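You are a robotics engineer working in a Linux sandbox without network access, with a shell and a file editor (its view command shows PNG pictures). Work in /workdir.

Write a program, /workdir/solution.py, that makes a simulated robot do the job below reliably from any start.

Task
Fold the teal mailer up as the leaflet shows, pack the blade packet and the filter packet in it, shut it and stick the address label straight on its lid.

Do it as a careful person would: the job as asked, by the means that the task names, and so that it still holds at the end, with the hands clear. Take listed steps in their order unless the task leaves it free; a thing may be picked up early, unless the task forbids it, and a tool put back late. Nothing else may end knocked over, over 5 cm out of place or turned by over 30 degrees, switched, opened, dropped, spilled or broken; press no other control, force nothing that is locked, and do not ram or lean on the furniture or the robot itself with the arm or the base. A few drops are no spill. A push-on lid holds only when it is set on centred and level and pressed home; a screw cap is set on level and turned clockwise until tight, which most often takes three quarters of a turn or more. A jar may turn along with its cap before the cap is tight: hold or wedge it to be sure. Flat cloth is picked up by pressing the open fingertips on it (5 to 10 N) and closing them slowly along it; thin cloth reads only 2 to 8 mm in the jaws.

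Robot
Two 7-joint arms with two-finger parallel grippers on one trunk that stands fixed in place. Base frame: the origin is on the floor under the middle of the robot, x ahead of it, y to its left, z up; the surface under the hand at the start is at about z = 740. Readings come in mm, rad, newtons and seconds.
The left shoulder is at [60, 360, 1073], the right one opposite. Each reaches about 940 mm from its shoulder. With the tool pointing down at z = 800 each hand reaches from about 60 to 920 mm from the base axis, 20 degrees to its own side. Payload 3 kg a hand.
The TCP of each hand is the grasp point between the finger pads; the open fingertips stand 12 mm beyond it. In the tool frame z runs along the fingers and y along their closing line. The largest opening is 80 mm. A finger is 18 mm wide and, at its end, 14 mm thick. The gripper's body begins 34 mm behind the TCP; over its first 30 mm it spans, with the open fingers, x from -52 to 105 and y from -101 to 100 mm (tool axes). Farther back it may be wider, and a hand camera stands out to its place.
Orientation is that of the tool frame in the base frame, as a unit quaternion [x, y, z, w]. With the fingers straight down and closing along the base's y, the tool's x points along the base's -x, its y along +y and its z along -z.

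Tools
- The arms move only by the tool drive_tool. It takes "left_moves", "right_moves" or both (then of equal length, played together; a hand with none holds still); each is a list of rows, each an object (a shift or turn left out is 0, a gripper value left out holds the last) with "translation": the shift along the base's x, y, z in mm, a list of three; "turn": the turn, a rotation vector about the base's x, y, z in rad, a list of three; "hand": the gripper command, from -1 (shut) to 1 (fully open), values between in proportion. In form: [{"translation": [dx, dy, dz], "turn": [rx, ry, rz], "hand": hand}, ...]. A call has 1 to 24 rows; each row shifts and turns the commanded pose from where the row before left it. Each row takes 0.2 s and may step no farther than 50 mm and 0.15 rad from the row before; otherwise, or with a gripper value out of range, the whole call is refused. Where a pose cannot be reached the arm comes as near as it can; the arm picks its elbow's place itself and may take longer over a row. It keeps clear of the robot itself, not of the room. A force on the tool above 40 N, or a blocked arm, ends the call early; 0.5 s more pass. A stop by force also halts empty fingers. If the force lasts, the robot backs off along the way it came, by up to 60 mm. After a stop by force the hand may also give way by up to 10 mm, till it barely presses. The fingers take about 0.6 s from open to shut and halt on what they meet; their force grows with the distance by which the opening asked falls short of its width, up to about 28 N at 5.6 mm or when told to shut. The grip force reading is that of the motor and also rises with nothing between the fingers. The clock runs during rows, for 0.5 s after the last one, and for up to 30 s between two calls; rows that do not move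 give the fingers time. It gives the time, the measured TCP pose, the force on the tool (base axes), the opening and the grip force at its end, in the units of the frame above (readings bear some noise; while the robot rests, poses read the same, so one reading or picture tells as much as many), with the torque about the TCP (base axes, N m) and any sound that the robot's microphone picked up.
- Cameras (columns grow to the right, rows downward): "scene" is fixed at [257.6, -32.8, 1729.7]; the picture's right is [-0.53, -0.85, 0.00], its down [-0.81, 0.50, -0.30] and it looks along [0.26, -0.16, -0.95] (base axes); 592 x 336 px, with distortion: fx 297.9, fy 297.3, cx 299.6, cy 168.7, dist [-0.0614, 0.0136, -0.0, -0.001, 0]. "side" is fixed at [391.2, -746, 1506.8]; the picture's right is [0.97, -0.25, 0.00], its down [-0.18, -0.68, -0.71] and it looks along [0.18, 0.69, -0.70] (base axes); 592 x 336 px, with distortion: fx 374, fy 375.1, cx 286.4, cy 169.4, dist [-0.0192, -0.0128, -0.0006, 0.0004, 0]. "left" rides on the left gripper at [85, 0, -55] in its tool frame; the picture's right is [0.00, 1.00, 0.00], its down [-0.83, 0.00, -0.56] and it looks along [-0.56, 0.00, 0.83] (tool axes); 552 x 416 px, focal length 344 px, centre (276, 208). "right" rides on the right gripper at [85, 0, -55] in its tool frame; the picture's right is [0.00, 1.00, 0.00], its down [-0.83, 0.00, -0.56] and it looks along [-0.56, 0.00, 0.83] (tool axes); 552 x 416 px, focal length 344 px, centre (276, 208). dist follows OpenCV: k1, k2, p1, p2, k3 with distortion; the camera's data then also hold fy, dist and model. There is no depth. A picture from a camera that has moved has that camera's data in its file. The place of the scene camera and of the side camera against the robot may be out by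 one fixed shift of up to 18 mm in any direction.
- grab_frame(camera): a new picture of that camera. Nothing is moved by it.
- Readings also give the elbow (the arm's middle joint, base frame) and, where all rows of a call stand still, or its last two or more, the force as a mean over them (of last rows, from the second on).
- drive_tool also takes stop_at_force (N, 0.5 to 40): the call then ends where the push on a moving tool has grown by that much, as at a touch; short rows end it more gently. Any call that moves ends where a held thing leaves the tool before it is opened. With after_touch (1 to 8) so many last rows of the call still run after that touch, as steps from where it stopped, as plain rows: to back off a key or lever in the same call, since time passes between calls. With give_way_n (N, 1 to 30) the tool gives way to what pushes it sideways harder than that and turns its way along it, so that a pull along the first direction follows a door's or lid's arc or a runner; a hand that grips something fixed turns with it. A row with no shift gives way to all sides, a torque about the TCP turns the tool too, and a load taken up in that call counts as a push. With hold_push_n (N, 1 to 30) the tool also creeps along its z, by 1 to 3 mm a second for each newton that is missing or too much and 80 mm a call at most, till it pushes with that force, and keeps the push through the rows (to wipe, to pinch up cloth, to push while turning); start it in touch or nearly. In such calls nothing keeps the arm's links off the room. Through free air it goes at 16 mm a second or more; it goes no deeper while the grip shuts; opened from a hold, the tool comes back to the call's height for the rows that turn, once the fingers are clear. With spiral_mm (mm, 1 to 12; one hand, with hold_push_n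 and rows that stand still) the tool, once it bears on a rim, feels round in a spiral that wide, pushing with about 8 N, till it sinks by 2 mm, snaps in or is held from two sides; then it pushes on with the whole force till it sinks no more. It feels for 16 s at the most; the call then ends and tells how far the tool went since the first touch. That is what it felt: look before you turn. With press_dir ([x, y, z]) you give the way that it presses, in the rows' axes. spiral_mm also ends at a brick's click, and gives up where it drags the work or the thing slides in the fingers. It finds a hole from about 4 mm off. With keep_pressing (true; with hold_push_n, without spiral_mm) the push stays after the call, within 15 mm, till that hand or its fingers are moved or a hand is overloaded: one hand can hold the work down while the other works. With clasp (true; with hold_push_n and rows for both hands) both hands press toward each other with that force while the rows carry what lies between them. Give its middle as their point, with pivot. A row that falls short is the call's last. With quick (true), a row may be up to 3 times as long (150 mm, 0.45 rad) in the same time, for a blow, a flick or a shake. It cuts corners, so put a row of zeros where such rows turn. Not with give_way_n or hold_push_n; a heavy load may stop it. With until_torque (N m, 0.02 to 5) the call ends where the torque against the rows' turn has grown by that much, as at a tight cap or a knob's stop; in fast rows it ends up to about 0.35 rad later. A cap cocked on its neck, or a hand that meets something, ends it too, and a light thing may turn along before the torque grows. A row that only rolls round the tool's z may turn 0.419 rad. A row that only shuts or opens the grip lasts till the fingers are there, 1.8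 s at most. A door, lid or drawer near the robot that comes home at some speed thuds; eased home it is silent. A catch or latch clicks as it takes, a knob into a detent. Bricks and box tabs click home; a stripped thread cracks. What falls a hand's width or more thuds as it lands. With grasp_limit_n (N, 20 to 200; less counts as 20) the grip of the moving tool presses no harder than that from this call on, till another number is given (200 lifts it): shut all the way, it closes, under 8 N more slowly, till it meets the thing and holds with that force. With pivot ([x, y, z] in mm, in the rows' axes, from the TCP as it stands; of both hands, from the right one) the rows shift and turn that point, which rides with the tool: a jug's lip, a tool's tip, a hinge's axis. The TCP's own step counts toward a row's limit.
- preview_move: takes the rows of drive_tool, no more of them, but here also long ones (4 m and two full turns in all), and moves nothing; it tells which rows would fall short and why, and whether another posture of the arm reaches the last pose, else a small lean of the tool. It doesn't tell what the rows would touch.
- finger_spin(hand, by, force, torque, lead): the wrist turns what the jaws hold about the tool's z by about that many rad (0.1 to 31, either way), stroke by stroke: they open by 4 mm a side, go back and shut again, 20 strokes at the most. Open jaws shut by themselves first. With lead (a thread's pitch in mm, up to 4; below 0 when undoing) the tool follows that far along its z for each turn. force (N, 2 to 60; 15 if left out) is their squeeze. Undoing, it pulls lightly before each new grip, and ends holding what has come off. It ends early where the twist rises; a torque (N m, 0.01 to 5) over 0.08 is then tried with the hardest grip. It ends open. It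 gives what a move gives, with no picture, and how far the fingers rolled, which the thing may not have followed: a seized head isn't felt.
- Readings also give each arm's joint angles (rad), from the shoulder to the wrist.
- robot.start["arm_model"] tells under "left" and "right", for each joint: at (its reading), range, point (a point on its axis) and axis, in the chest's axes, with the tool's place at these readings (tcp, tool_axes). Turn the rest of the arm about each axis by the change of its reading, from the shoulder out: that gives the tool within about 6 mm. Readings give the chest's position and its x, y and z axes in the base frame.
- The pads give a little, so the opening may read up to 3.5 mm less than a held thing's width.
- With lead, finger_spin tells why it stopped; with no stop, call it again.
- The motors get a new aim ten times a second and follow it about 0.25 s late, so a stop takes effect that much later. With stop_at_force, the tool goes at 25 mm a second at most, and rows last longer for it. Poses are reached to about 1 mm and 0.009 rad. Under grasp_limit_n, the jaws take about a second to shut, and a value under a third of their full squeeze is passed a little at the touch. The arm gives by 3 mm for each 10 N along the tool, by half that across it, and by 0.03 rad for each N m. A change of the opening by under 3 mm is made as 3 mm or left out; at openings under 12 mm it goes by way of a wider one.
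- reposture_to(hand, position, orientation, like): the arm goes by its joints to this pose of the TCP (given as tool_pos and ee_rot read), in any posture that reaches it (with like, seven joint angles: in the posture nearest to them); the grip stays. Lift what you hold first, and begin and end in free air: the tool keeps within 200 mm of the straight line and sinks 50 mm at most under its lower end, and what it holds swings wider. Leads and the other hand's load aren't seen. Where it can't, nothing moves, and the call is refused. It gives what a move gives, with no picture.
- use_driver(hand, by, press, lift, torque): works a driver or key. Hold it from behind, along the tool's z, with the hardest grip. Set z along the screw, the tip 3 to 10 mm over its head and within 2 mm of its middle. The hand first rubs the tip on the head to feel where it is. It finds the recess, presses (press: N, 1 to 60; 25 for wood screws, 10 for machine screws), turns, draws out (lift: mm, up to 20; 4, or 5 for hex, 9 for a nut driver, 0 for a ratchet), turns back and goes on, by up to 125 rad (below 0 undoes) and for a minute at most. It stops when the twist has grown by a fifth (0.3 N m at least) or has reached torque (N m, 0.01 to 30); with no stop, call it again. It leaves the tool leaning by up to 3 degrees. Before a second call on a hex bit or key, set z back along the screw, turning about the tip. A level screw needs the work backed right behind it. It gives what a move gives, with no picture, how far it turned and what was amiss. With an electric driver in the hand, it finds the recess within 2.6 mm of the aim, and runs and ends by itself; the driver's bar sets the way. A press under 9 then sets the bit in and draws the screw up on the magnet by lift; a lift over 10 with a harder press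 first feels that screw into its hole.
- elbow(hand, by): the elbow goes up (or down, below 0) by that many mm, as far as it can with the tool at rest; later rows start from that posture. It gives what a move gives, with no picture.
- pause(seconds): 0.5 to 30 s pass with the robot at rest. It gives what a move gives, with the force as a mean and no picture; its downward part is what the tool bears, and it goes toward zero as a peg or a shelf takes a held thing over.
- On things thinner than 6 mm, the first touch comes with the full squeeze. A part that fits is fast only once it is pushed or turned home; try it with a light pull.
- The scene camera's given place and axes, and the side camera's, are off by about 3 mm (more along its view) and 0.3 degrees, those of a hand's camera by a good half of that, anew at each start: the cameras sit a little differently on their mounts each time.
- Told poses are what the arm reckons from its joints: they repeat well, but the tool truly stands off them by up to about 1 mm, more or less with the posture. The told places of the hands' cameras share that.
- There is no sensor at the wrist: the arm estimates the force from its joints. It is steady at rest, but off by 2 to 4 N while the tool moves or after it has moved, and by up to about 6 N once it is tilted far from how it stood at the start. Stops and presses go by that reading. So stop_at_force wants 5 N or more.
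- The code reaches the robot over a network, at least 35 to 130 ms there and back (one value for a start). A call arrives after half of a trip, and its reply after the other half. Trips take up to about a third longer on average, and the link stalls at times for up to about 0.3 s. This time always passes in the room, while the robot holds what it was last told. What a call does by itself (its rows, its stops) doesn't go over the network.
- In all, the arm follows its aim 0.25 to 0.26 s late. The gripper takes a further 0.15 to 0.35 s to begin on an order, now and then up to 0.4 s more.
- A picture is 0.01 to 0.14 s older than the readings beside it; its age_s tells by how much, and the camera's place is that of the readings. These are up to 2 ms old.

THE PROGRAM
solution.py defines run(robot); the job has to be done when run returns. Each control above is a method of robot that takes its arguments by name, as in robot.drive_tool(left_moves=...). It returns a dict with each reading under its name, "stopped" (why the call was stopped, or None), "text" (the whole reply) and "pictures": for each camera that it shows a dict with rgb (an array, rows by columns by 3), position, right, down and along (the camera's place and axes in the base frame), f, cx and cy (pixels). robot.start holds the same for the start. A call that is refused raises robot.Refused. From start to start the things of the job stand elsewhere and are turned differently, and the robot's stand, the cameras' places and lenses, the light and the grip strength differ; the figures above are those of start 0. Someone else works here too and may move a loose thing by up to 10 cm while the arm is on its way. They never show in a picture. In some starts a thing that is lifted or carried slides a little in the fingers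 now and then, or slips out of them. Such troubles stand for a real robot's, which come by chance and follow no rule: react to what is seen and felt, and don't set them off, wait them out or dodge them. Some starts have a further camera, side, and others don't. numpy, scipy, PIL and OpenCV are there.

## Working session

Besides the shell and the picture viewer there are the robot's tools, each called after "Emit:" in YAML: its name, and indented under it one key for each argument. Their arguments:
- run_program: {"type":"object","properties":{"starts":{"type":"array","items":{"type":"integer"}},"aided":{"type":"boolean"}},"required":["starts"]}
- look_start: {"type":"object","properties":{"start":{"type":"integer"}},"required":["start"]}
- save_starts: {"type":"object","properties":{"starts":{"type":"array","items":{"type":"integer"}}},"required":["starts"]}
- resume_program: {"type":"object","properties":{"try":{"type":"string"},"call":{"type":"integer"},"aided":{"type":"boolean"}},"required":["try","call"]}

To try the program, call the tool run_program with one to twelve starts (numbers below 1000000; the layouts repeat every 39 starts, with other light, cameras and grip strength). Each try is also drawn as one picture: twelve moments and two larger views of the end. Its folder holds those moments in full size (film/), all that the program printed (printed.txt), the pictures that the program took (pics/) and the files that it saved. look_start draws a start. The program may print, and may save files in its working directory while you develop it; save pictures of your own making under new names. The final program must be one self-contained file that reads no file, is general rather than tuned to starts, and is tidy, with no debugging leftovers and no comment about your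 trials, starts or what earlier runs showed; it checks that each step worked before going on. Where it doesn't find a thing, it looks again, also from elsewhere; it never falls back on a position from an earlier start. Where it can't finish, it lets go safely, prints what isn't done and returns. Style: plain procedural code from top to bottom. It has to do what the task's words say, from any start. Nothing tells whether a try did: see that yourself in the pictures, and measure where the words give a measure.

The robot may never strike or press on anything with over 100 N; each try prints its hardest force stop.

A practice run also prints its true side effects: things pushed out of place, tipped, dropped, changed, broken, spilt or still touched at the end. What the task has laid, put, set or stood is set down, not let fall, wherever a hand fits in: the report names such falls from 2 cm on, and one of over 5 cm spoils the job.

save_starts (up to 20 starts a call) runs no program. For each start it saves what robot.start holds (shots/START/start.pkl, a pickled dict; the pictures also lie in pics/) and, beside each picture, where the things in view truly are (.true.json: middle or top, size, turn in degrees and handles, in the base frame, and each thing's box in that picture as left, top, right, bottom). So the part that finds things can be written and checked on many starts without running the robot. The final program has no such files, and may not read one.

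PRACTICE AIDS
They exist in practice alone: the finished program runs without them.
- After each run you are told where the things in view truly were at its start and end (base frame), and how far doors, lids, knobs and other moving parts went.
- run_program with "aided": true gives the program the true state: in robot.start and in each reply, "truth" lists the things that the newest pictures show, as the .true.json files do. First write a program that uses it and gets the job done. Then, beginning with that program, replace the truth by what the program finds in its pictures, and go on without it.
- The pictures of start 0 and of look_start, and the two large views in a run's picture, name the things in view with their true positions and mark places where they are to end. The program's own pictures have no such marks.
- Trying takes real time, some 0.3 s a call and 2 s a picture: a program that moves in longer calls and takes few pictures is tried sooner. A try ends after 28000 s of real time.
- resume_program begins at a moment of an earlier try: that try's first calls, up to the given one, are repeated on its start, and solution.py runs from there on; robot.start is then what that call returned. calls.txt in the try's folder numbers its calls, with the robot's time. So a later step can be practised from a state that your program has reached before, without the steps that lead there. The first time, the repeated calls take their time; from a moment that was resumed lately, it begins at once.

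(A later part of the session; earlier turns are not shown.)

```bash
cd /workdir && cat src/c_steps.py | head -420
```

```text
# ---------------------------------------------------------------- moving the mailer

def mid_lane(yaw):
    """The pose at which the flat blank, turned to this yaw, lies in the middle of the free part of the table."""
    corners = placed(vec(0, 0, yaw), [corner for *_, outline in PANELS.values() for corner in outline])
    middle = (corners.min(0) + corners.max(0)) / 2
    return vec(S['edge'] + 188 - middle[0], S['lane'] - middle[1], yaw)


def route(goal, turn):
    """The poses through which the mailer goes to the goal while it turns by so much."""
    yaw = S['pose']['mailer'][2]
    if abs(turn) < 10:
        return [goal]
    return [mid_lane(yaw + k * turn) for k in np.linspace(0, 1, int(abs(turn) / 12) + 2)] + [goal]


def riding(hand, poses, lift=0):
    """The waypoints that keep a hand in its place on the mailer as that goes through these poses."""
    p, R, way = tip(hand), attitude(hand), []
    for pose in poses:
        use_frame(pose)
        way.append(at(p + raised(lift), R))
    use_frame(S['pose']['mailer'])
    return way


def now_at(pose):
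    S['pose']['mailer'] = vec(*pose)
    use_frame(pose)


def feeder_rim():
    corners = placed(S['pose']['feeder'], [(-60, 59), (-60, -59), (-25, -83), (25, -83), (60, -59), (60, 59)])
    return np.concatenate([np.linspace(a, b, 20) for a, b in zip(corners, np.roll(corners, 1, 0))])


def feeder_reach(x0, x1):
    """The largest y that the feeder and its label take up between these two x."""
    x, y = feeder_rim().T
    return max(y[(x > x0) & (x < x1)], default=-1000)


def room_for_caging():
    u, v, _ = np.array([to_frame(vec(x, y, TABLE)) for x, y in feeder_rim()]).T
    u, v = u * side('right'), np.abs(v - 125)
    return not ((u < 250) & (v < 35) | (u < 168) & (v < 118)).any()


def skim(hands):
    """Feel for the table with the fingertips and leave them just clear of it, lower than the card's top."""
    def height(hand):
        return tip(hand)[2] + attitude(hand).apply(finger_points())[:, 2].min()

    move({hand: shifted(hand, raised(-2 - height(hand))) for hand in hands}, step=0.8, rest=2)
    take_aim(hands)
    S['pressing'].update(hands)
    if max(map(height, hands)) > 2.2:
        raise Trouble('a finger has come down on the card')
    level = {hand: tip(hand) + raised(1.4) for hand in hands}
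    move({hand: shifted(hand, raised(5)) for hand in hands}, rest=1)
    move({hand: at(level[hand], attitude(hand)) for hand in hands}, step=0.8)


def nudge_from_feeder():
    """Push the flat blank away from the feeder by the end of a back ear, with the hand leaning clear of the feeder."""
    s = side('right')
    R = tool(0, 30, 180, s)
    stand_by('left', *to_base((0, 60, 0))[:2], 380)
    arrive('right', vec(s * 152, 72, 110), R, 0, NUDGING, out=0)
    check_still_there()
    move({'right': at(vec(s * 152, 72, 7), R)}, step=20)
    skim(['right'])
    move({'right': shifted('right', (-s * 68, 0, 0))}, step=8)
    move({'right': [shifted('right', (s * 3, 0, 5)), shifted('right', raised(100))]})
    now_at((*to_base((-s * 60, 0, 0))[:2], S['pose']['mailer'][2]))


def push_flat(goal):
    """Cage the flat blank between fingertips in the notches behind its back ears, and slide it."""
    R = {hand: tool(0, s=side(hand)) for hand in HANDS}

    def in_notches(u, v, z):
        return {hand: at(vec(side(hand) * u, v, z), R[hand], 0) for hand in HANDS}

    for hand in HANDS:
        repose(hand, in_notches(160, 125, 220)[hand], CAGING)
    move(in_notches(132, 125, 110))
    check_still_there()
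    move(in_notches(132, 125, 4), step=20, rest=1)
    skim(HANDS)
    move({hand: at(vec(side(hand) * 122, 121.5, tip(hand)[2]), R[hand]) for hand in HANDS}, step=5)
    slack = 1.5 if goal[2] < 0 else 4.5
    poses = route(goal + (18, 0, 0), wrap(goal[2] - S['pose']['mailer'][2])) + [goal - (slack, 0, 0)]
    move({hand: riding(hand, poses) for hand in HANDS}, step=7, turn=0.05)
    now_at(goal)
    move({hand: [shifted(hand, (side(hand) * 4, 0, 3)), shifted(hand, (side(hand) * 4, 0, 100))] for hand in HANDS})


def carry(hand, goal, lift=12, turn=0):
    """Lift the pinched mailer a little and set it down at the goal."""
    way = [shifted(hand, raised(lift))] + riding(hand, route(goal, turn), lift)
    move({hand: way}, step=15, turn=0.09, rest=2)
    now_at(goal)
    move({hand: shifted(hand, raised(-lift))}, step=6, rest=2)
    check_card(hand)


def turn_round(hand, panel, goal):
    """Turn the mailer end for end by its raised front wall or tuck flap."""
    s = side(hand)
    spot = (-s * 40, -91) if panel == 'front' else (-s * 30, 247)
    lean, posture = (20, TURNING) if S['edge'] < 440 else (6, TURNING_FAR)
    slope = 90 - S['folds']['front'] if panel == 'front' else S['folds']['tuck'] - 90
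    pinch(hand, on_panel(panel, S['folds'], spot), about_u(slope) * tool(180, lean, 0, s), posture, out=0)
    way = -OUTWARD[hand]
    carry(hand, goal, 20, way * ((goal[2] - S['pose']['mailer'][2]) * way % 360))
    let_go(hand)


def pinch_front(hand, u):
    s, fold = side(hand), S['folds']['front']
    p = on_panel('front', S['folds'], (s * u, -88))
    pinch(hand, p, about_u(90 - fold) * tool(0, 26, 0, s), PINCHING_WALL)


def pinch_tuck(hand, u, lean, posture):
    s, fold = side(hand), S['folds']['tuck']
    pinch(hand, on_panel('tuck', {'tuck': fold}, (s * u, 240)), about_u(fold - 90) * tool(0, lean, 0, s), posture)


def nearer_hand():
    return 'left' if S['lane'] > 0 else 'right'


def bring(x, y, yaw, within=(5, 12, 3)):
    """Have the mailer at this pose, by whatever handle it offers so far."""
    def miss():
        dx, dy, turn = vec(x, y, yaw) - S['pose']['mailer']
        return vec(dx, dy, wrap(turn))

    aim = vec(x, y, yaw)
    for _ in range(6):
        before = np.abs(miss())
        if (before <= within).all():
            return
        handle = 'front' if S['folds']['front'] > 60 else 'tuck' if S['folds']['tuck'] > 60 else None
        if handle is None:
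            push_flat(aim) if room_for_caging() else nudge_from_feeder()
        elif before[2] > 90:
            turn_round(nearer_hand(), handle, aim)
        else:
            pinch_front('left', 45) if handle == 'front' else pinch_tuck('left', 20, 20, PINCHING_TUCK)
            carry('left', aim)
            let_go('left')
        look()
        if max(*before, *np.abs(miss())) < 20:
            aim = aim + 0.7 * miss()
    if (np.abs(miss()) > within).any():
        raise Trouble('the mailer does not go where it is put')


# ---------------------------------------------------------------- folding

def bring_over_edge(panel, within=(3, 12, 3)):
    """Have the front wall or the tuck flap overhang the table's edge, and leave room before the robot's stand."""
    end = S['edge'] - min(26, S['edge'] - STAND - 82)
    bring(*((end + 110.3, S['lane'], -90) if panel == 'front' else (end + 267.7, S['lane'], 90)), within)


def fold_at_edge(panel):
    """Fold the front wall or the tuck flap up from below, where it overhangs the table's edge."""
    bring_over_edge(panel)
    holder = nearer_hand()
    hand = OTHER[holder]
    e, hold, end, most = (-1, 28, -110.3, 137) if panel == 'front' else (1, 146.6, 267.7, 176)
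    u, R = 32 * side(hand), tool(-90 * e, 44, 90 * e)
    low = R if S['edge'] > STAND + 125 else tool(-90 * e, 32, 90 * e)

    def under(fold):
        turned = low if fold < 10 else R
        return touching(panel, {panel: fold}, (u, end - e * np.interp(fold, (0, 25), (5, 11))), turned), turned

    def sweep(folds, step):
        move({hand: [at(*under(fold)) for fold in folds]}, step, rest=2)

    entry = under(0)[0] + (0, 4 * e, 0)
    arrive(hand, entry + low.apply([0, 0, -110]), low, 0, UNDER_EDGE)
    hold_down(holder, (12 * side(holder), hold), tool(90 * e, 42, -90 * e), 80, 24, HOLDING_FAR)
    S['hoped'] = {panel: 92, ('front ear', 1): -29, ('front ear', -1): -29} if panel == 'front' else {panel: 104}
    move({hand: at(entry, low)}, step=12)
    sweep(np.linspace(0, 60, 9), 8)
    sweep(np.linspace(60, most, 13), 10)
    if panel == 'front':
        sweep((145, 152, 159, 163), 2.5)
    dwell(16)
    sweep(np.linspace(max(most, 150), 80 if panel == 'front' else 93, 11), 10)
    move({hand: [shifted(hand, (0, 25 * e, 10)), shifted(hand, (40 * side(hand), 40 * e, 120))],
          holder: [shifted(holder, raised(30)), shifted(holder, raised(120))]})
    look()


def fold_wing(hand):
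    """Lift the lid by its tuck flap, get a finger under the wing, lay the lid down again and fold the wing."""
    bring_over_edge('tuck', (12, 14, 5))
    s, holder = side(hand), OTHER[hand]
    wing, R = ('wing', s), tool(180, 46, 0, s)

    def sweep(first, last, step):
        folds = np.linspace(first, last, 8)
        spots = [(s * 114, np.interp(fold, (40, 90), (180, 166))) for fold in folds]
        move({hand: [at(touching(wing, {wing: fold}, spot, R), R) for fold, spot in zip(folds, spots)]}, step)

    arrive(hand, vec(s * 190, 150, 140), tool(180, 30, 0, s), 0, HOOKING, out=20)
    pinch_tuck(holder, 20, 20, PINCHING_TUCK)
    flat = swung(holder, (0, 216.6, CARD / 2), about_u(8))
    move({holder: shifted(holder, raised(45)), hand: at(vec(s * 160, 180, 60), R)}, step=15)
    move({hand: [at(vec(s * 150, 180, 10), R), at(vec(s * 111, 180, 10), R)]}, step=12)
    move({holder: flat}, step=5)
    press(holder, 14, keep=True)
    S['hoped'] = {wing: 93}
    sweep(45, 100, 12)
    sweep(100, 156, 12)
    dwell(12)
    sweep(156, 90, 15)
    move({hand: [shifted(hand, (s * 20, 0, 10)), shifted(hand, (s * 50, 0, 100))]})
    let_go(holder)
    look()


def fold_back_wall():
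    """Tip the lid over the table's edge, then push it up into a tent, so the back wall folds and the lid lies back."""
    overhang = 35
    pinch_tuck('left', 15, 22, LIFTING_TUCK)
    carry('left', vec(S['edge'] + 112 + overhang, S['lane'], 90), 6)
    hold_down('right', (6 * side('right'), -31), tool(-90, 18, -175), 0, 22, HOLDING_BASE)
    offset, R = tip('left') - vec(0, 216.6, CARD / 2), attitude('left')

    def tent(back, slope, wrist):
        crease = on_panel('lid', {'back': back, 'lid': slope - back}, (0, 216.6))
        return at(crease + about_u(wrist).apply(offset), about_u(wrist) * R)

    def on_edge(back):
        a = np.radians(back)
        return -np.degrees(np.arctan2(58 * np.sin(a), 58 + overhang - 58 * np.cos(a)))

    seesaw = [tent(back, on_edge(back), wrist) for back, wrist in ((4, -4), (8, -8), (12, -12), (16, -15), (20, -17))]
    S['hoped'] = {'back': 73, 'lid': -78}
    move_pressing({'left': seesaw}, 7, step=2)
    move({'left': [tent(30, -30, -20), tent(45, -30, -22), tent(60, -27, -24)]}, step=4, rest=1)
    move({'left': [tent(80, -21, -24), tent(100, -12, -22), tent(120, -3, -18), tent(139, 5, -14)]}, step=8)
    dwell(15)
    move({'left': [tent(120, 2, -10), tent(100, 0, -5), tent(80, 2, 0)]}, step=10, rest=2)
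    let_go('left')
    move({'right': shifted('right', raised(110))}, step=25)
    look()


def bring_for_side(room):
    """Have the mailer near the middle, with so much room between its centre and the feeder."""
    x = min(550, S['edge'] + 235)
    bring(x, max(-40, feeder_reach(x - 70, x + 130) + 262, feeder_reach(x - 30, x + 45) + room), 90, (12, 15, 4))


def fold_back_ear(hand):
    s = side(hand)
    ear = ('back ear', s)

    def holding(fold):
        Rp, tp = panel_frames({'back': 86, ear: fold})[ear]
        return tp + Rp @ vec(s * 114, 91, 0), pointing(Rp @ vec(-s * 0.15, -1, 0), Rp @ vec(s, 0, 0))

    start = S['folds'][ear]
    p, R = holding(start)
    wide = p + (0, (86 - S['folds']['back']) * 0.6, 0)
    arrive(hand, wide + raised(80), R, 56, PINCHING_EAR)
    move({hand: at(wide, R)}, step=20)
    move({hand: at(p, R, 0)}, rest=4)
    check_card(hand)
    S['hoped'][ear] = 78
    move({hand: [at(*holding(fold)) for fold in np.linspace(start, 135, 10)[1:]]}, rest=2)
    dwell(4)
    move({hand: [at(*holding(fold)) for fold in (120, 105, 90, 80)]})
    S['folds'][ear] = S['hoped'].pop(ear)
    grip(hand, 24)
    move({hand: shifted(hand, raised(70))})


def fold_front_ear(hand):
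    s = side(hand)
    ear, R = ('front ear', s), tool(-90, 10, 0, s)
    folds = [-40] + list(range(-25, 141, 15)) + [152]
    way = [touching(ear, {'front': S['folds']['front'], ear: fold}, (s * 122, -87), R, 5 * (fold == -40))
           for fold in folds]
    move({hand: at(way[0] + raised(80), R, 0)})
    move({hand: at(way[0], R)}, step=25)
    S['hoped'][ear] = 85
    move({hand: [at(p, R) for p in way[1:]]}, step=12, rest=2)
    dwell(3)
    move({hand: [at(p, R) for p in way[-2:6:-1]] + [at(way[7] + (s * 4, 0, 70), R)]}, step=20)


def fold_ears(hand):
    bring_for_side(240)
    s, holder = side(hand), OTHER[hand]
    pinch_front(holder, 56 if hand == 'left' else 52)
    press(holder, 10, keep=True)
    if S['folds']['back ear', s] < 55:
        fold_back_ear(hand)
    if S['folds']['front ear', s] < 55:
        fold_front_ear(hand)
    let_go(holder)
    look()


def pinch_back_upright(hand):
    s = side(hand)

    def holding(fold):
        return on_panel('back', {'back': fold}, (s * 83, 90)), about_u(fold - 90) * tool(0, 32, 0, s)

    pinch(hand, *holding(min(S['folds']['back'] + 3, 89)), PINCHING_WALL, 40, out=20)
    move({hand: at(*holding(89))}, step=4, rest=1)


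def raise_flap(hand, pivot):
    """Tip the mailer with the holding hand, get a finger under the side flap, set it down and push the flap up."""
    s, holder = side(hand), OTHER[hand]

    def corner(u, z, lean):
        k = np.radians(lean)
        return at(vec(s * (u + 14 * np.cos(k)), -8, z - 14 * np.sin(k)), tool(-90, lean, 0, s), 0)

    def arc(radius, fold, lean):
        return corner(88 + radius * np.cos(np.radians(fold)), radius * np.sin(np.radians(fold)), lean)

    repose(hand, corner(240, 210, 41), ROLLING)
    move({hand: corner(225, 125, 41)})
    flat = shifted(holder)
    tilt = np.degrees((120 if pivot > 100 else 108) / (pivot + 208))
    move({holder: swung(holder, (-s * pivot, 0, 0), about((0, -s, 0), tilt)), hand: corner(222, 66, 41)}, step=12)
    move({hand: arc(107, 38, 41)}, step=12)
    move({holder: flat}, step=5)
    press(holder, 8, keep=True)
    move({hand: [arc(104, fold, 41 * (90 - fold) / 52) for fold in np.linspace(46, 90, 6)]}, step=12)


def roll_flap(hand):
    """Roll the upright flap over the ears, squeeze it shut and press its tabs into their slots."""
    s = side(hand)

    def astride(u, z, gap):
        return at(vec(s * u, -8, z), tool(-90, s=s), gap)

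    S['clicks'] = 0
    move({hand: [astride(91, 98, 10), astride(82, 85, 26), astride(77, 68, 42)]}, step=6)
    move({hand: [astride(77, 50, 42), astride(79, 36, 34), astride(82, 28, 26)]}, step=5)
    move({hand: astride(82, 21, 26)}, step=3, rest=2)
    for u, gap in ((82, 16), (84.5, 0), (84, 13)):
        move({hand: astride(u, 20, gap)}, rest=3)
    press(hand, 12)
    for again, gap in enumerate((7, 14, 5, 15, 3, 12)):
        if again < 2 or S['clicks'] < 2:
            grip(hand, gap)
            press(hand, 20 + 2 * again)
    move({hand: shifted(hand, raised(4), 24)}, rest=3)
    move({hand: shifted(hand, raised(80))})


def fold_side(hand):
    bring_for_side(395 if hand == 'right' else 240)
    s, holder = side(hand), OTHER[hand]
    first = not side_locked(holder)
    if first:
        pinch_back_upright(holder)
    else:
        pinch_front(holder, 52)
    press(holder, 8 if first else 10, keep=True)
    S['hoped'] = {(name, s): 90 for name in ('outer', 'top', 'inner')} | {'back': 89}
    raise_flap(hand, 208 if first else 88)
    roll_flap(hand)
    let_go(holder)
    look()
    if side_locked(hand):
        S['folds'].update({('front ear', s): 90, ('back ear', s): 90})


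def side_locked(hand):
    return locked(S['folds'], side(hand))


def ears_in(hand):
    return side_locked(hand) or min(S['folds'][name, side(hand)] for name in ('front ear', 'back ear')) > 55


# ---------------------------------------------------------------- packing

def on_packet(hold, pose, height=0, gap=None):
    """The left hand's waypoint for this hold on a packet that is so high over this pose."""
    use_frame(pose)
    return at(hold['spot'] + raised(height), tool(hold['turn'], *hold['lean']), gap)


def travel(hold, pose, height, gap=None, step=35):
    """Take the left hand over a pose, turning it the way that its wrist allows."""
    (p0, R0), goal = S['aim']['left'], on_packet(hold, pose, height, gap)
    x, y, _ = R0.apply([1, 0, 0])
    turn = camera_azimuth(pose, hold) - (wrap(np.degrees(np.arctan2(y, x)) - 135) + 135)
    move({'left': [((p0 + goal[0]) / 2, about_z(turn / 2) * R0, gap), goal]}, step=step)


def come_over(name, ways):
    """Bring the open left hand down over a packet, following it in the hand's pictures; gives the hold to use."""
    stand_by('left', *S['pose'][name][:2], 0)
    for _ in range(4):
        planned = S['pose'][name]
        hold, room = best_hold(ways, planned, surroundings(name))
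        if room < 0 < hold['gap']:
            raise Trouble(f'there is no room for the hand at the {name} packet')
```

```bash
cd /workdir && sed -n 420,700p src/c_steps.py; cat src/d_run.py src/z_dev.py
```

```text
            raise Trouble(f'there is no room for the hand at the {name} packet')
        for height in (125, 45):
            travel(hold, S['pose'][name], height, 80)
            try:
                read_packet(name, [photograph('left')], S['pose'][name], 110)
            except Trouble:
                if height == 45 and S['pose'][name] is planned:
                    raise
            if np.abs(S['pose'][name] - planned).max() > 12:
                move({'left': shifted('left', raised(125 - height))})
                break
        else:
            move({'left': on_packet(hold, S['pose'][name], 24, hold['gap'])}, step=15, rest=3)
            return hold
    raise Trouble(f'the {name} packet does not lie still')


def leave_packet(name, pose):
    S['pose'][name] = pose
    move({'left': shifted('left', raised(115))}, step=30)
    grip('left', 80)
    try:
        read_packet(name, [photograph('left')], pose, 60)
    except Trouble:
        look_for_packet(name)


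def drag_clear(name):
    """Draw a packet out of a tight place with the fingertips on its top."""
    hold = come_over(name, drags())
    spot = roomier_spot(name, hold)
    move({'left': on_packet(hold, S['pose'][name], 3)}, step=8)
    press('left', 6, 6)
    move_pressing({'left': on_packet(hold, spot, tip('left')[2] - hold['spot'][2])}, 6, step=6)
    leave_packet(name, spot)


def check_packet_held():
    if not holds_packet():
        raise Trouble('the packet is not in the fingers')


def take_packet(name, plain):
    hold = come_over(name, holds(name, plain))
    move({'left': on_packet(hold, S['pose'][name])}, stop_at_force=12)
    grip('left', 0, 4)
    check_packet_held()
    move({'left': shifted('left', raised(26))}, step=15)
    return hold


def set_packet_down(hold, pose, height):
    check_packet_held()
    lower_onto('left', on_packet(hold, pose, height))
    grip('left', reading('left', 'finger_gap') + 8, 4)


def easy_to_take(name, plain):
    """Whether there is room to grip a packet; a plain grip is one that also fits into the mailer."""
    return best_hold(holds(name, plain), S['pose'][name], surroundings(name))[1] > 4


def lies_handy(name):
    """Whether a packet is out of the mailer's way and can be taken up for packing."""
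    return at_pose(S['pose'][name], packet_points(name, 0))[:, 1].min() > S['lane'] + 234 and easy_to_take(name, True)


def move_aside(name):
    """Lay a packet on bare table beside the lane."""
    if not easy_to_take(name, False):
        drag_clear(name)
    hold = take_packet(name, False)
    spot = free_spot(name, hold)
    travel(hold, spot, 28)
    set_packet_down(hold, spot, 0.5)
    leave_packet(name, spot)


def bring_for_packing():
    x = min(535, S['edge'] + 215)
    bring(x, max(-40, feeder_reach(x - 100, x + 200) + 170), 90, (15, 20, 6))


def pack(name):
    """Lay the blade packet along the back wall, or the filter packet in front of it."""
    bring_for_packing()
    if not easy_to_take(name, True):
        move_aside(name)
    hold = take_packet(name, True)
    use_frame(S['pose']['mailer'])
    yaw = S['pose']['mailer'][2] - hold['turn'] + (0 if name == 'blade' else 90)
    beside, inside, in_place = (vec(*to_base((u, v, 0))[:2], yaw) for u, v in
                                ([(175, -10), (0, 2), (0, 28)] if name == 'blade' else [(150, -20), (0, -14), (0, -14)]))
    height = 50 if S['pose'][name][1] > beside[1] else 130
    if height > 50:
        move({'left': on_packet(hold, S['pose'][name], height)})
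    travel(hold, beside, height)
    move({'left': [on_packet(hold, beside, 90), on_packet(hold, inside, 90), on_packet(hold, inside, 36)]}, step=30)
    set_packet_down(hold, inside, 11)
    move({'left': shifted('left', raised(115))}, step=30)
    use_frame(S['pose']['mailer'])
    if name == 'blade':
        R = tool(90)
        move({'left': at(vec(0, -32, 127), R, 40)})
        move({'left': at(vec(0, -32, 45), R)}, step=20)
        move({'left': at(vec(0, -32, 16.5), R)}, stop_at_force=12)
        move({'left': at(vec(0, 2, 16.5), R)}, step=6, rest=1)
        move({'left': [shifted('left', (0, -5, 0)), shifted('left', (0, -5, 120))]}, step=30)
    S['pose'][name] = in_place
    look()
    look_for_packet(name)


def packed(name):
    use_frame(S['pose']['mailer'])
    u, v, _ = np.abs(to_frame(vec(*S['pose'][name][:2], TABLE)))
    return u < 65 and v < 45


# ---------------------------------------------------------------- shutting

def raise_lid():
    """With the left hand on the side wall, swing the lid up by its tuck flap and open the flap out a little."""
    s = side('right')

    def holding(lid, slope):
        folds = {'back': 91, 'lid': lid, 'tuck': slope - 91 - lid}
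        return on_panel('tuck', folds, (s * 28, 234)), about_u(slope - 90) * tool(0, 12, 0, s)

    wall, R = vec(-s * 79, -36, 67.5), tool(0, 48, 0, -s)
    arrive('left', wall + (-s * 10, 0, 50), R, 0, PINCHING_WALL, out=20)
    move({'left': at(wall + raised(3), R)}, step=15)
    press('left', 16, 6, keep=True)
    folds = S['folds']
    start = folds['back'] + folds['lid'] - 91
    p, R = holding(start, folds['back'] + folds['lid'] + folds['tuck'])
    arrive('right', p + R.apply([0, 0, -70]), R, 50, PINCHING_TUCK, out=20)
    move({'right': [at(p + R.apply([0, 0, -14]), R), at(p + R.apply([0, 0, -14]), R, 20)]}, step=20, rest=2)
    move({'right': at(p, R)}, step=8)
    grip('right', 0)
    check_card('right')
    S['hoped'] = {'lid': 91, 'tuck': 88}
    lids = [lid for lid in range(-72, 37, 12) if lid > start + 5]
    move({'right': [at(*holding(lid, np.interp(lid, (-72, -48, -36), (110, 126, 128)))) for lid in lids]}, step=15)
    move({'left': [shifted('left', (-s * 6, 0, 12)), shifted('left', (-s * 90, 0, 60))]}, step=20)
    move({'right': [at(*holding(lid, 128)) for lid in (45, 55)]}, step=12)


def shut_lid():
    """Hold the lid between the left fingers, bend the tuck flap in behind the front wall and press the lid home."""
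    bring_for_packing()
    s = side('right')
    R = tool(-90, 34, -90)

    def astride(lid, back=0):
        on_lid, behind = on_panel('lid', {'back': 91, 'lid': lid}, (-s * 25, 154), -CARD / 2), vec(-s * 25, 55.5, 45)
        span = behind - on_lid
        R = about_u(np.degrees(np.arctan2(span[2], span[1]))) * tool(0, 10, 0, -s)
        return (on_lid + behind) / 2 - R.apply([0, 0, back + 1.5]), R, np.linalg.norm(span)

    def on_tuck(lid, tuck, v, gap=0):
        return at(touching('tuck', {'back': 91, 'lid': lid, 'tuck': tuck}, (s * 10, v), R, gap), R, 0)

    def on_lid(lid, gap=0):
        return at(touching('lid', {'back': 91, 'lid': lid}, (s * 10, 203), R, gap), R, 0)

    raise_lid()
    arrive('left', *astride(55, 50), BEHIND_LID)
    move({'left': at(*astride(55, 10))}, step=20)
    move({'left': at(*astride(55))}, step=3)
    let_go('right', 60)
    move({'right': on_tuck(55, 40, 254.6, 25)})
    move({'right': [on_tuck(55, tuck, 254.6) for tuck in (45, 58, 70, 82, 94, 106, 116, 126)]}, step=8, rest=1)
    move({'left': [at(*astride(lid)) for lid in (60, 65, 70)],
          'right': [on_tuck(*place) for place in ((60, 126, 253.6), (65, 122, 248.6), (70, 116, 242.6))]}, step=3, rest=1)
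    move({'right': [shifted('right', (0, -18, 8)), shifted('right', (0, -18, 45)), on_lid(70, 10)]}, step=15)
    move({'right': [on_lid(lid) for lid in (70, 76, 82, 88)]}, step=4)
    press('right', 12, 8)
    dwell(10)
    move({'left': shifted('left', attitude('left').apply([0, 0, -80]))}, step=25)
    move({'right': shifted('right', raised(14))}, step=3, rest=3)
    move({'right': shifted('right', raised(120))}, step=15)
    look()


# ---------------------------------------------------------------- the label

def in_reach(hand, way):
    rows, _ = rows_for({hand: way}, 20, 1)
    return 'out of reach' not in S['robot'].preview_move(**{f'{hand}_moves': rows[hand][:24]})['text']


def come_to_label():
    """Find a skew of the right hand, across the line from its shoulder, at which its wrist can take the label.

    Gives the hand's attitude to the label and the arm's posture for laying it on."""
    dx, dy = S['pose']['label'][:2] - RIGHT_SHOULDER
    bearing = S['pose']['label'][2] + 90 - np.degrees(np.arctan2(dy, dx))
    for skew in sorted((-30, -42, 0, 10), key=lambda skew: abs(bearing + 1.25 * skew) < 24):
        camera, peeling, laying = (0, PEELING, PEELING) if skew < 0 else (180, PEELING_FROM_OUTSIDE, LAYING_TURNED)
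        R = about(about_u(-40).apply([0, 0, 1]), skew) * tool(camera, 50, -90)
        try:
            repose('right', at(vec(0, -40, 200), R), peeling)
        except Trouble:
            continue
        if in_reach('right', [at(vec(0, v, z), R) for v, z in ((-52, 90), (-52, 68), (-20, 68), (-10, 200))]):
            return R, laying
    raise Trouble('the label is out of reach')


def peel_label():
    """Pinch the end of the label that sticks out of the feeder, and peel it off upwards."""
    use_frame(look_at_label())
    R, laying = come_to_label()
    move({'right': at(vec(0, -50, 90), R, 24)}, step=20)
    move({'right': [at(vec(0, -50, 75), R), at(vec(0, -22, 75), R)]}, step=10, rest=1)
    move({'right': at(vec(0, -22, 83), R)}, step=3, rest=1)
    grip('right', 0, 6, grasp_limit_n=20)
    S['label grip'] = R, laying
    move({'right': [at(vec(0, v, z), R) for v, z in ((-21, 87), (-20, 92), (-17, 103), (-10, 125))]}, step=2, rest=1)
    move({'right': shifted('right', raised(75))})


def lay_label():
    """Lay the label's far end on the lid, press it there and let go of the near end."""
    if not S['label grip']:
        peel_label()
    (R, laying), finger = S['label grip'], tool(90, 35, 90)
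    use_frame(label_place())
    repose('left', at(vec(-30, 60, 200), finger), PRESSING_LABEL)
    repose('right', at(vec(110, -50, 245), R), laying)
    move({'right': at(vec(0, -9, 160), R), 'left': shifted('left', gap=80)}, step=30, rest=4)
    slide = read_held_label(photograph('left'))
    if slide is None:
        S['label grip'] = None
        raise Trouble('the label is not in the fingers')
    back = about_z(-slide[2])

    def righted(*p):
        return at(back.apply(vec(*p) - (*slide[:2], 0)), back * R)

    move({'right': righted(0, -9, 106), 'left': shifted('left', gap=0)}, step=10)
    move({'right': righted(0, -21, 78), 'left': at(vec(0, 30, 110), finger)}, step=4, rest=2)
    move({'left': [at(vec(0, 20, 80), finger), at(vec(0, 20, 66), finger)]}, step=8)
    press('left', 10, 6, keep=True)
    across, S['label grip'] = attitude('right').apply([0, 7, 0]), None
    move({'right': shifted('right', across * np.sign(across[2]), 14)}, rest=4)
    move({'right': [shifted('right', (0, -30, 0)), shifted('right', (10, -60, 50))]}, step=4)
    move({'left': shifted('left', raised(20)), 'right': shifted('right', (150, 0, 110))}, step=20)
    look()


def dab_label():
    """Press the label down all over, lifting the fingertips clear between presses."""
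    use_frame(label_on_lid())
    finger = tool(90, 10, 90)
    repose('left', at(vec(0, 20, 200), finger), PRESSING_LABEL)
    move({'left': at(vec(0, 20, 90), finger, 0)}, rest=3)
    for v in (19, 31, 6, -6, -19, -31):
        for u in (-10, 10):
            move({'left': [at(vec(u, v - 7, 74), finger), at(vec(u, v - 7, 65), finger)]}, step=10)
            press('left', 8, 5)
            move({'left': shifted('left', raised(13))}, step=15)
    move({'left': shifted('left', raised(70))}, step=15)
    S['dabbed'] = True
    look()

# ---------------------------------------------------------------- the job

def ensure(what, done, step, *arguments):
    """Do a step until the pictures show it done; after trouble, back off and look before going on."""
    for _ in range(6):
        if done():
            return
        try:
            step(*arguments)
        except Trouble as trouble:
            print(f'Trouble with {what}: {trouble}')
            if S['label grip']:
                rise(HANDS)
                continue
            withdraw()
            look()
            if step in (move_aside, pack):
                look_for_packet(*arguments)
    if not done():
        raise Trouble(f'gave up on {what}')


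def choose_lane():
    """The y at which the blank and the hands beside it stay clear of the feeder."""
    edge = S['edge']
    return max(-60, feeder_reach(edge, edge + 500) + 252, feeder_reach(edge, edge + 190) + 295)


def fold_mailer():
    folds = S['folds']
    for panel in ('tuck', 'front') if wrap(S['pose']['mailer'][2]) > 0 else ('front', 'tuck'):
        ensure(f'folding the {panel}', lambda: folds[panel] > 78, fold_at_edge, panel)
    ensure('turning the mailer', lambda: wrap(S['pose']['mailer'][2]) > 0, bring_over_edge, 'tuck')
    for hand in HANDS:
        ensure(f'folding the {hand} wing', lambda: folds['wing', side(hand)] > 78, fold_wing, hand)
    ensure('folding the back wall', lambda: folds['back'] > 58, fold_back_wall)
    for hand in HANDS:
        ensure(f'folding the {hand} ears', lambda: ears_in(hand), fold_ears, hand)
        ensure(f'locking the {hand} side wall', lambda: side_locked(hand), fold_side, hand)


def run(robot):
    S.update(robot=robot, reply=robot.start, aim={}, pressing=set(), clicks=0, pose={}, hoped={}, dabbed=False,
             folds=dict.fromkeys(FOLDS, 0.0), balance=dict.fromkeys(HANDS, np.ones(3, np.float32)))
    S['label grip'] = None
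    take_aim(HANDS)
    use_frame((0, 0, 0))
    todo = ['folding the mailer', 'packing it', 'shutting it', 'labelling it']
    try:
        from_any([620, 550, 670], survey)
        S['lane'] = choose_lane()
        for name in PACKETS:
            ensure(f'making room by the {name} packet', lambda: lies_handy(name), move_aside, name)
        look()
        fold_mailer()
        todo.pop(0)
        for name in PACKETS:
            ensure(f'packing the {name} packet', lambda: packed(name), pack, name)
        todo.pop(0)
        ensure('shutting the lid', lambda: S['folds']['lid'] > 74, shut_lid)
        todo.pop(0)
        ensure('laying the label on', lambda: label_on_lid() is not None, lay_label)
        ensure('pressing the label down', lambda: S['dabbed'], dab_label)
        print('The mailer is folded, packed, shut and labelled.')
    except Trouble as trouble:
        withdraw()
        print(f'Stopped ({trouble}). Not done: {", ".join(todo)}.')

# ================= development layer: logging, truth
import json, pickle, sys, traceback
D = {'truth': {}, 'now': {}, 'n': 0, 'rec': [], 'log': open('log.txt', 'w'), 'pics': []}
NAMES = {'front': 'front wall', 'back': 'back wall', 'lid': 'lid', 'tuck': 'tuck flap'}
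for _s, _n in ((1, 'right'), (-1, 'left')):
    for _k, _v in {'front ear': 'front ear', 'back ear': 'back ear', 'outer': 'outer wall', 'top': 'wall top', 'inner': 'inner wall', 'wing': 'lid wing'}.items(): NAMES[_k, _s] = _n + ' ' + _v
THING = {'blade': 'blade packet', 'filter': 'filter packet', 'feeder': 'label feeder', 'label': 'address label'}
def short(k): return k[:2] if isinstance(k, str) else ''.join(w[0] for w in k[0].split()) + '-+'[k[1] > 0]
def fmt(folds): return ' '.join('%s=%.0f' % (short(k), v) for k, v in folds.items() if abs(v) > 2.5)
def true_folds(tr): return {k: tr['teal mailer ' + n]['now'] for k, n in NAMES.items() if 'teal mailer ' + n in tr}
MIDDLE = {'lid': (0, 164.3), 'front': (0, -82.8), 'back': (0, 83.2), 'tuck': (0, 242.2)}
for _s in (1, -1): MIDDLE.update({('front ear', _s): (_s * 108.6, -81.8), ('back ear', _s): (_s * 108.6, 81.7), ('outer', _s): (_s * 117.6, 0), ('top', _s): (_s * 149.9, 0), ('inner', _s): (_s * 181.7, 0), ('wing', _s): (_s * 98.2, 165.1)})
def true_pose(tr):
    folds = {**true_folds(D['truth']), **true_folds(tr)}; fr = panel_frames(folds); P, Q = [], []
    for k, n in NAMES.items():
        t = tr.get('teal mailer ' + n)
        if t: P.append((fr[k][1] + fr[k][0] @ vec(*MIDDLE[k], 0))[:2]); Q.append(t['centre'][:2])
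    if len(P) < 2: return None
    P, Q = np.array(P, float), np.array(Q, float); p, q = (P - P.mean(0)) @ (1, 1j), (Q - Q.mean(0)) @ (1, 1j)
    a = np.angle((q * p.conj()).sum()); c = Q.mean(0) @ (1, 1j) - np.exp(1j * a) * (P.mean(0) @ (1, 1j))
    return vec(c.real, c.imag, np.degrees(a))
def true_thing(name):
    t = D['truth'].get(THING[name]); return t and vec(*t['centre'][:2], t['yaw'])
def log(*a): print(*a, file=D['log'], flush=True)
_call = call
def call(control, **k):
    st = [f for f in traceback.extract_stack() if f.name not in ('call', 'move', 'move_pressing', '<module>', 'run', 'ensure', '<listcomp>')]
    where = '/'.join('%s' % f.name for f in st[-2:]) + ':%d' % st[-1].lineno; D['n'] += 1
    try: r = _call(control, **k)
    except Trouble as t: log(D['n'], where, 'REFUSED', t); raise
    if 'truth' in r: D['now'] = {t['name']: t for t in r['truth']}; D['truth'].update(D['now'])
    s = '%d %.0fs %s' % (D['n'], r['time'], where)
    for h in HANDS:
        if h + '_moves' in k or k.get('hand') == h or h in S['pressing']:
            p = to_frame(reading(h, 'tool_pos') + Rot.from_quat(reading(h, 'ee_rot')).apply(FINGERTIP))
            s += ' | %s(%.0f %.0f %.0f) F(%.0f %.0f %.0f) g%.1f' % (h[0], *p, *S['axes'].inv().apply(reading(h, 'ft_force')), reading(h, 'finger_gap'))
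            s += ' q' + ','.join('%.1f' % x for x in reading(h, 'joint angles'))
    if 'truth' in r:
        tp = true_pose(D['now']); m = D['now'].get('teal mailer')
        if tp is not None: s += ' | box(%.0f %.0f) y%.0f' % (*to_frame(vec(*tp[:2], 740))[:2], tp[2]) + (' z%.0f t%d' % (m['centre'][2] - 740, m['tilt']) if m else '')
        s += ' | ' + fmt(true_folds(D['now']))
    ex = [l for l in r['text'].split('\n') if 'heard' in l or 'out of reach' in l]
    log(s, r['stopped'] or '', *ex)
    if r['stopped'] and 'stop_at_force' not in k or any('reach' in l for l in ex): print('   !', D['n'], where, (r['stopped'] or '')[:60], ' '.join(ex)[-110:])
    return r
_photograph = photograph
def photograph(hand):
    r = S['robot'].grab_frame(camera=hand); D['n'] += 1
    if 'truth' in r: D['now'].update({t['name']: t for t in r['truth']}); D['truth'].update(D['now'])
    v = {**r['pictures'][hand], 'hand': hand, 'gap': float(reading(hand, 'finger_gap'))}; return {**v, 'balance': colour_balance(v)}
_in_reach = in_reach
def in_reach(*a):
    D['n'] += 1; return _in_reach(*a)
def state(): return pickle.loads(pickle.dumps({k: v for k, v in S.items() if k not in ('robot', 'reply', 'views', 'aim')}))
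def record(kind, views, **more):
    pics = [{**v, 'rgb': cv2.imencode('.png', np.ascontiguousarray(v['rgb']))[1]} for v in views]
    with open('rec.pkl', 'ab') as f: pickle.dump({'kind': kind, 'n': D['n'], 'views': pics, 'truth': dict(D['truth']), 'now': dict(D['now']), 'S': state(), **more}, f)
def say(*a): print('%d %.0fs' % (D['n'], S['reply']['time']), *a); log('#', *a)
def off(p, t, period=360): return '' if t is None or p is None else 'e(%.0f %.0f %.0f)' % (*(p - t)[:2], wrap(p[2] - t[2], period))
REAL = {k: v for k, v in globals().items() if k.startswith('read_') or k in ('label_on_lid',)}
def read_blank(views): record('table', views); return REAL['read_blank'](views)
def read_clutter(views):
    REAL['read_clutter'](views); P = S['pose']
    say('edge %.0f' % S['edge'], np.round(P['mailer']), off(P['mailer'], true_pose(D['now'])), 'mount', *np.round(list(S['mount'].values()), 1))
def read_mailer(views, reach, turn):
    record('mailer', views, reach=reach, turn=turn); old, hoped = S['pose']['mailer'], S['hoped']
    REAL['read_mailer'](views, reach, turn); p = S['pose']['mailer']; tf = true_folds(D['now']); F = S['folds']
    bad = ' '.join('%s:%.0f/%.0f' % (short(k), F[k], v) for k, v in tf.items() if abs(F[k] - v) > 7); tp = true_pose(D['now'])
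    e = off(p, tp) if tp is not None and np.abs(wrap(p - tp)).max() > 2.5 else ''
    (say if e or S['match'] < 0.62 or bad and 'be' not in bad else lambda *a: log('#', *a))(traceback.extract_stack()[-5].name[:12], '(%.0f %.0f %.0f)' % tuple(p), e, '' if S['match'] > 0.75 else 'm%.2f' % S['match'], fmt({k: v for k, v in F.items() if abs(v - D.get('shown', {}).get(k, 0)) > 9}), bad)
    D['shown'] = dict(F)
def read_packet(name, views, guess, reach):
    record('packet', views, name=name, guess=guess, reach=reach)
    try: REAL['read_packet'](name, views, guess, reach)
    except Trouble: say(name, 'unseen m%.2f' % S['match']); raise
    p, t = S['pose'][name], true_thing(name); log('#', name, np.round(p), off(p, t, 180), '%.2f' % S['match'])
    if t is not None and np.abs(wrap(p - t, 180)).max() > 8 or S['match'] < 0.7 or np.abs(p - guess)[:2].max() > 10 and reach < 200: say(name, np.round(p), off(p, t, 180), 'm%.2f' % S['match'])
def read_label(views, guess, reach):
    record('label', views, guess=guess, reach=reach); REAL['read_label'](views, guess, reach); p, t = S['pose']['label'], true_thing('label')
    log('# label', np.round(p), off(p, t), S['match'])
    if t is not None and np.abs(wrap(p - t)).max() > 3.5 or S['match'] < 0.7: say('label', np.round(p), off(p, t), 'm%.2f' % S['match'])
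def read_held_label(view):
    record('held', [view]); r = REAL['read_held_label'](view); say('held', r if r is None else np.round(r), 'm%.2f' % S['match']); return r
def label_on_lid():
    p = REAL['label_on_lid']()
    if p is not None and D.get('lol') != D['n']: D['lol'] = D['n']; say('on lid', off(p, label_place()), 'm%.2f' % S['match'])
    return p

import builtins
def print(*a, **k):
    s = ' '.join(map(str, a)).replace('the force on the tool passed its limit at', 'F').split(' (the readings')[0].split('; the commanded')[0]
    if 'no way there' not in s: builtins.print(s[:170], **k)
_run = run
def run(robot):
    try: _run(robot)
    except Exception as e: print('CRASH', repr(e), [(f.name, f.lineno) for f in traceback.extract_tb(e.__traceback__)][-4:])
```

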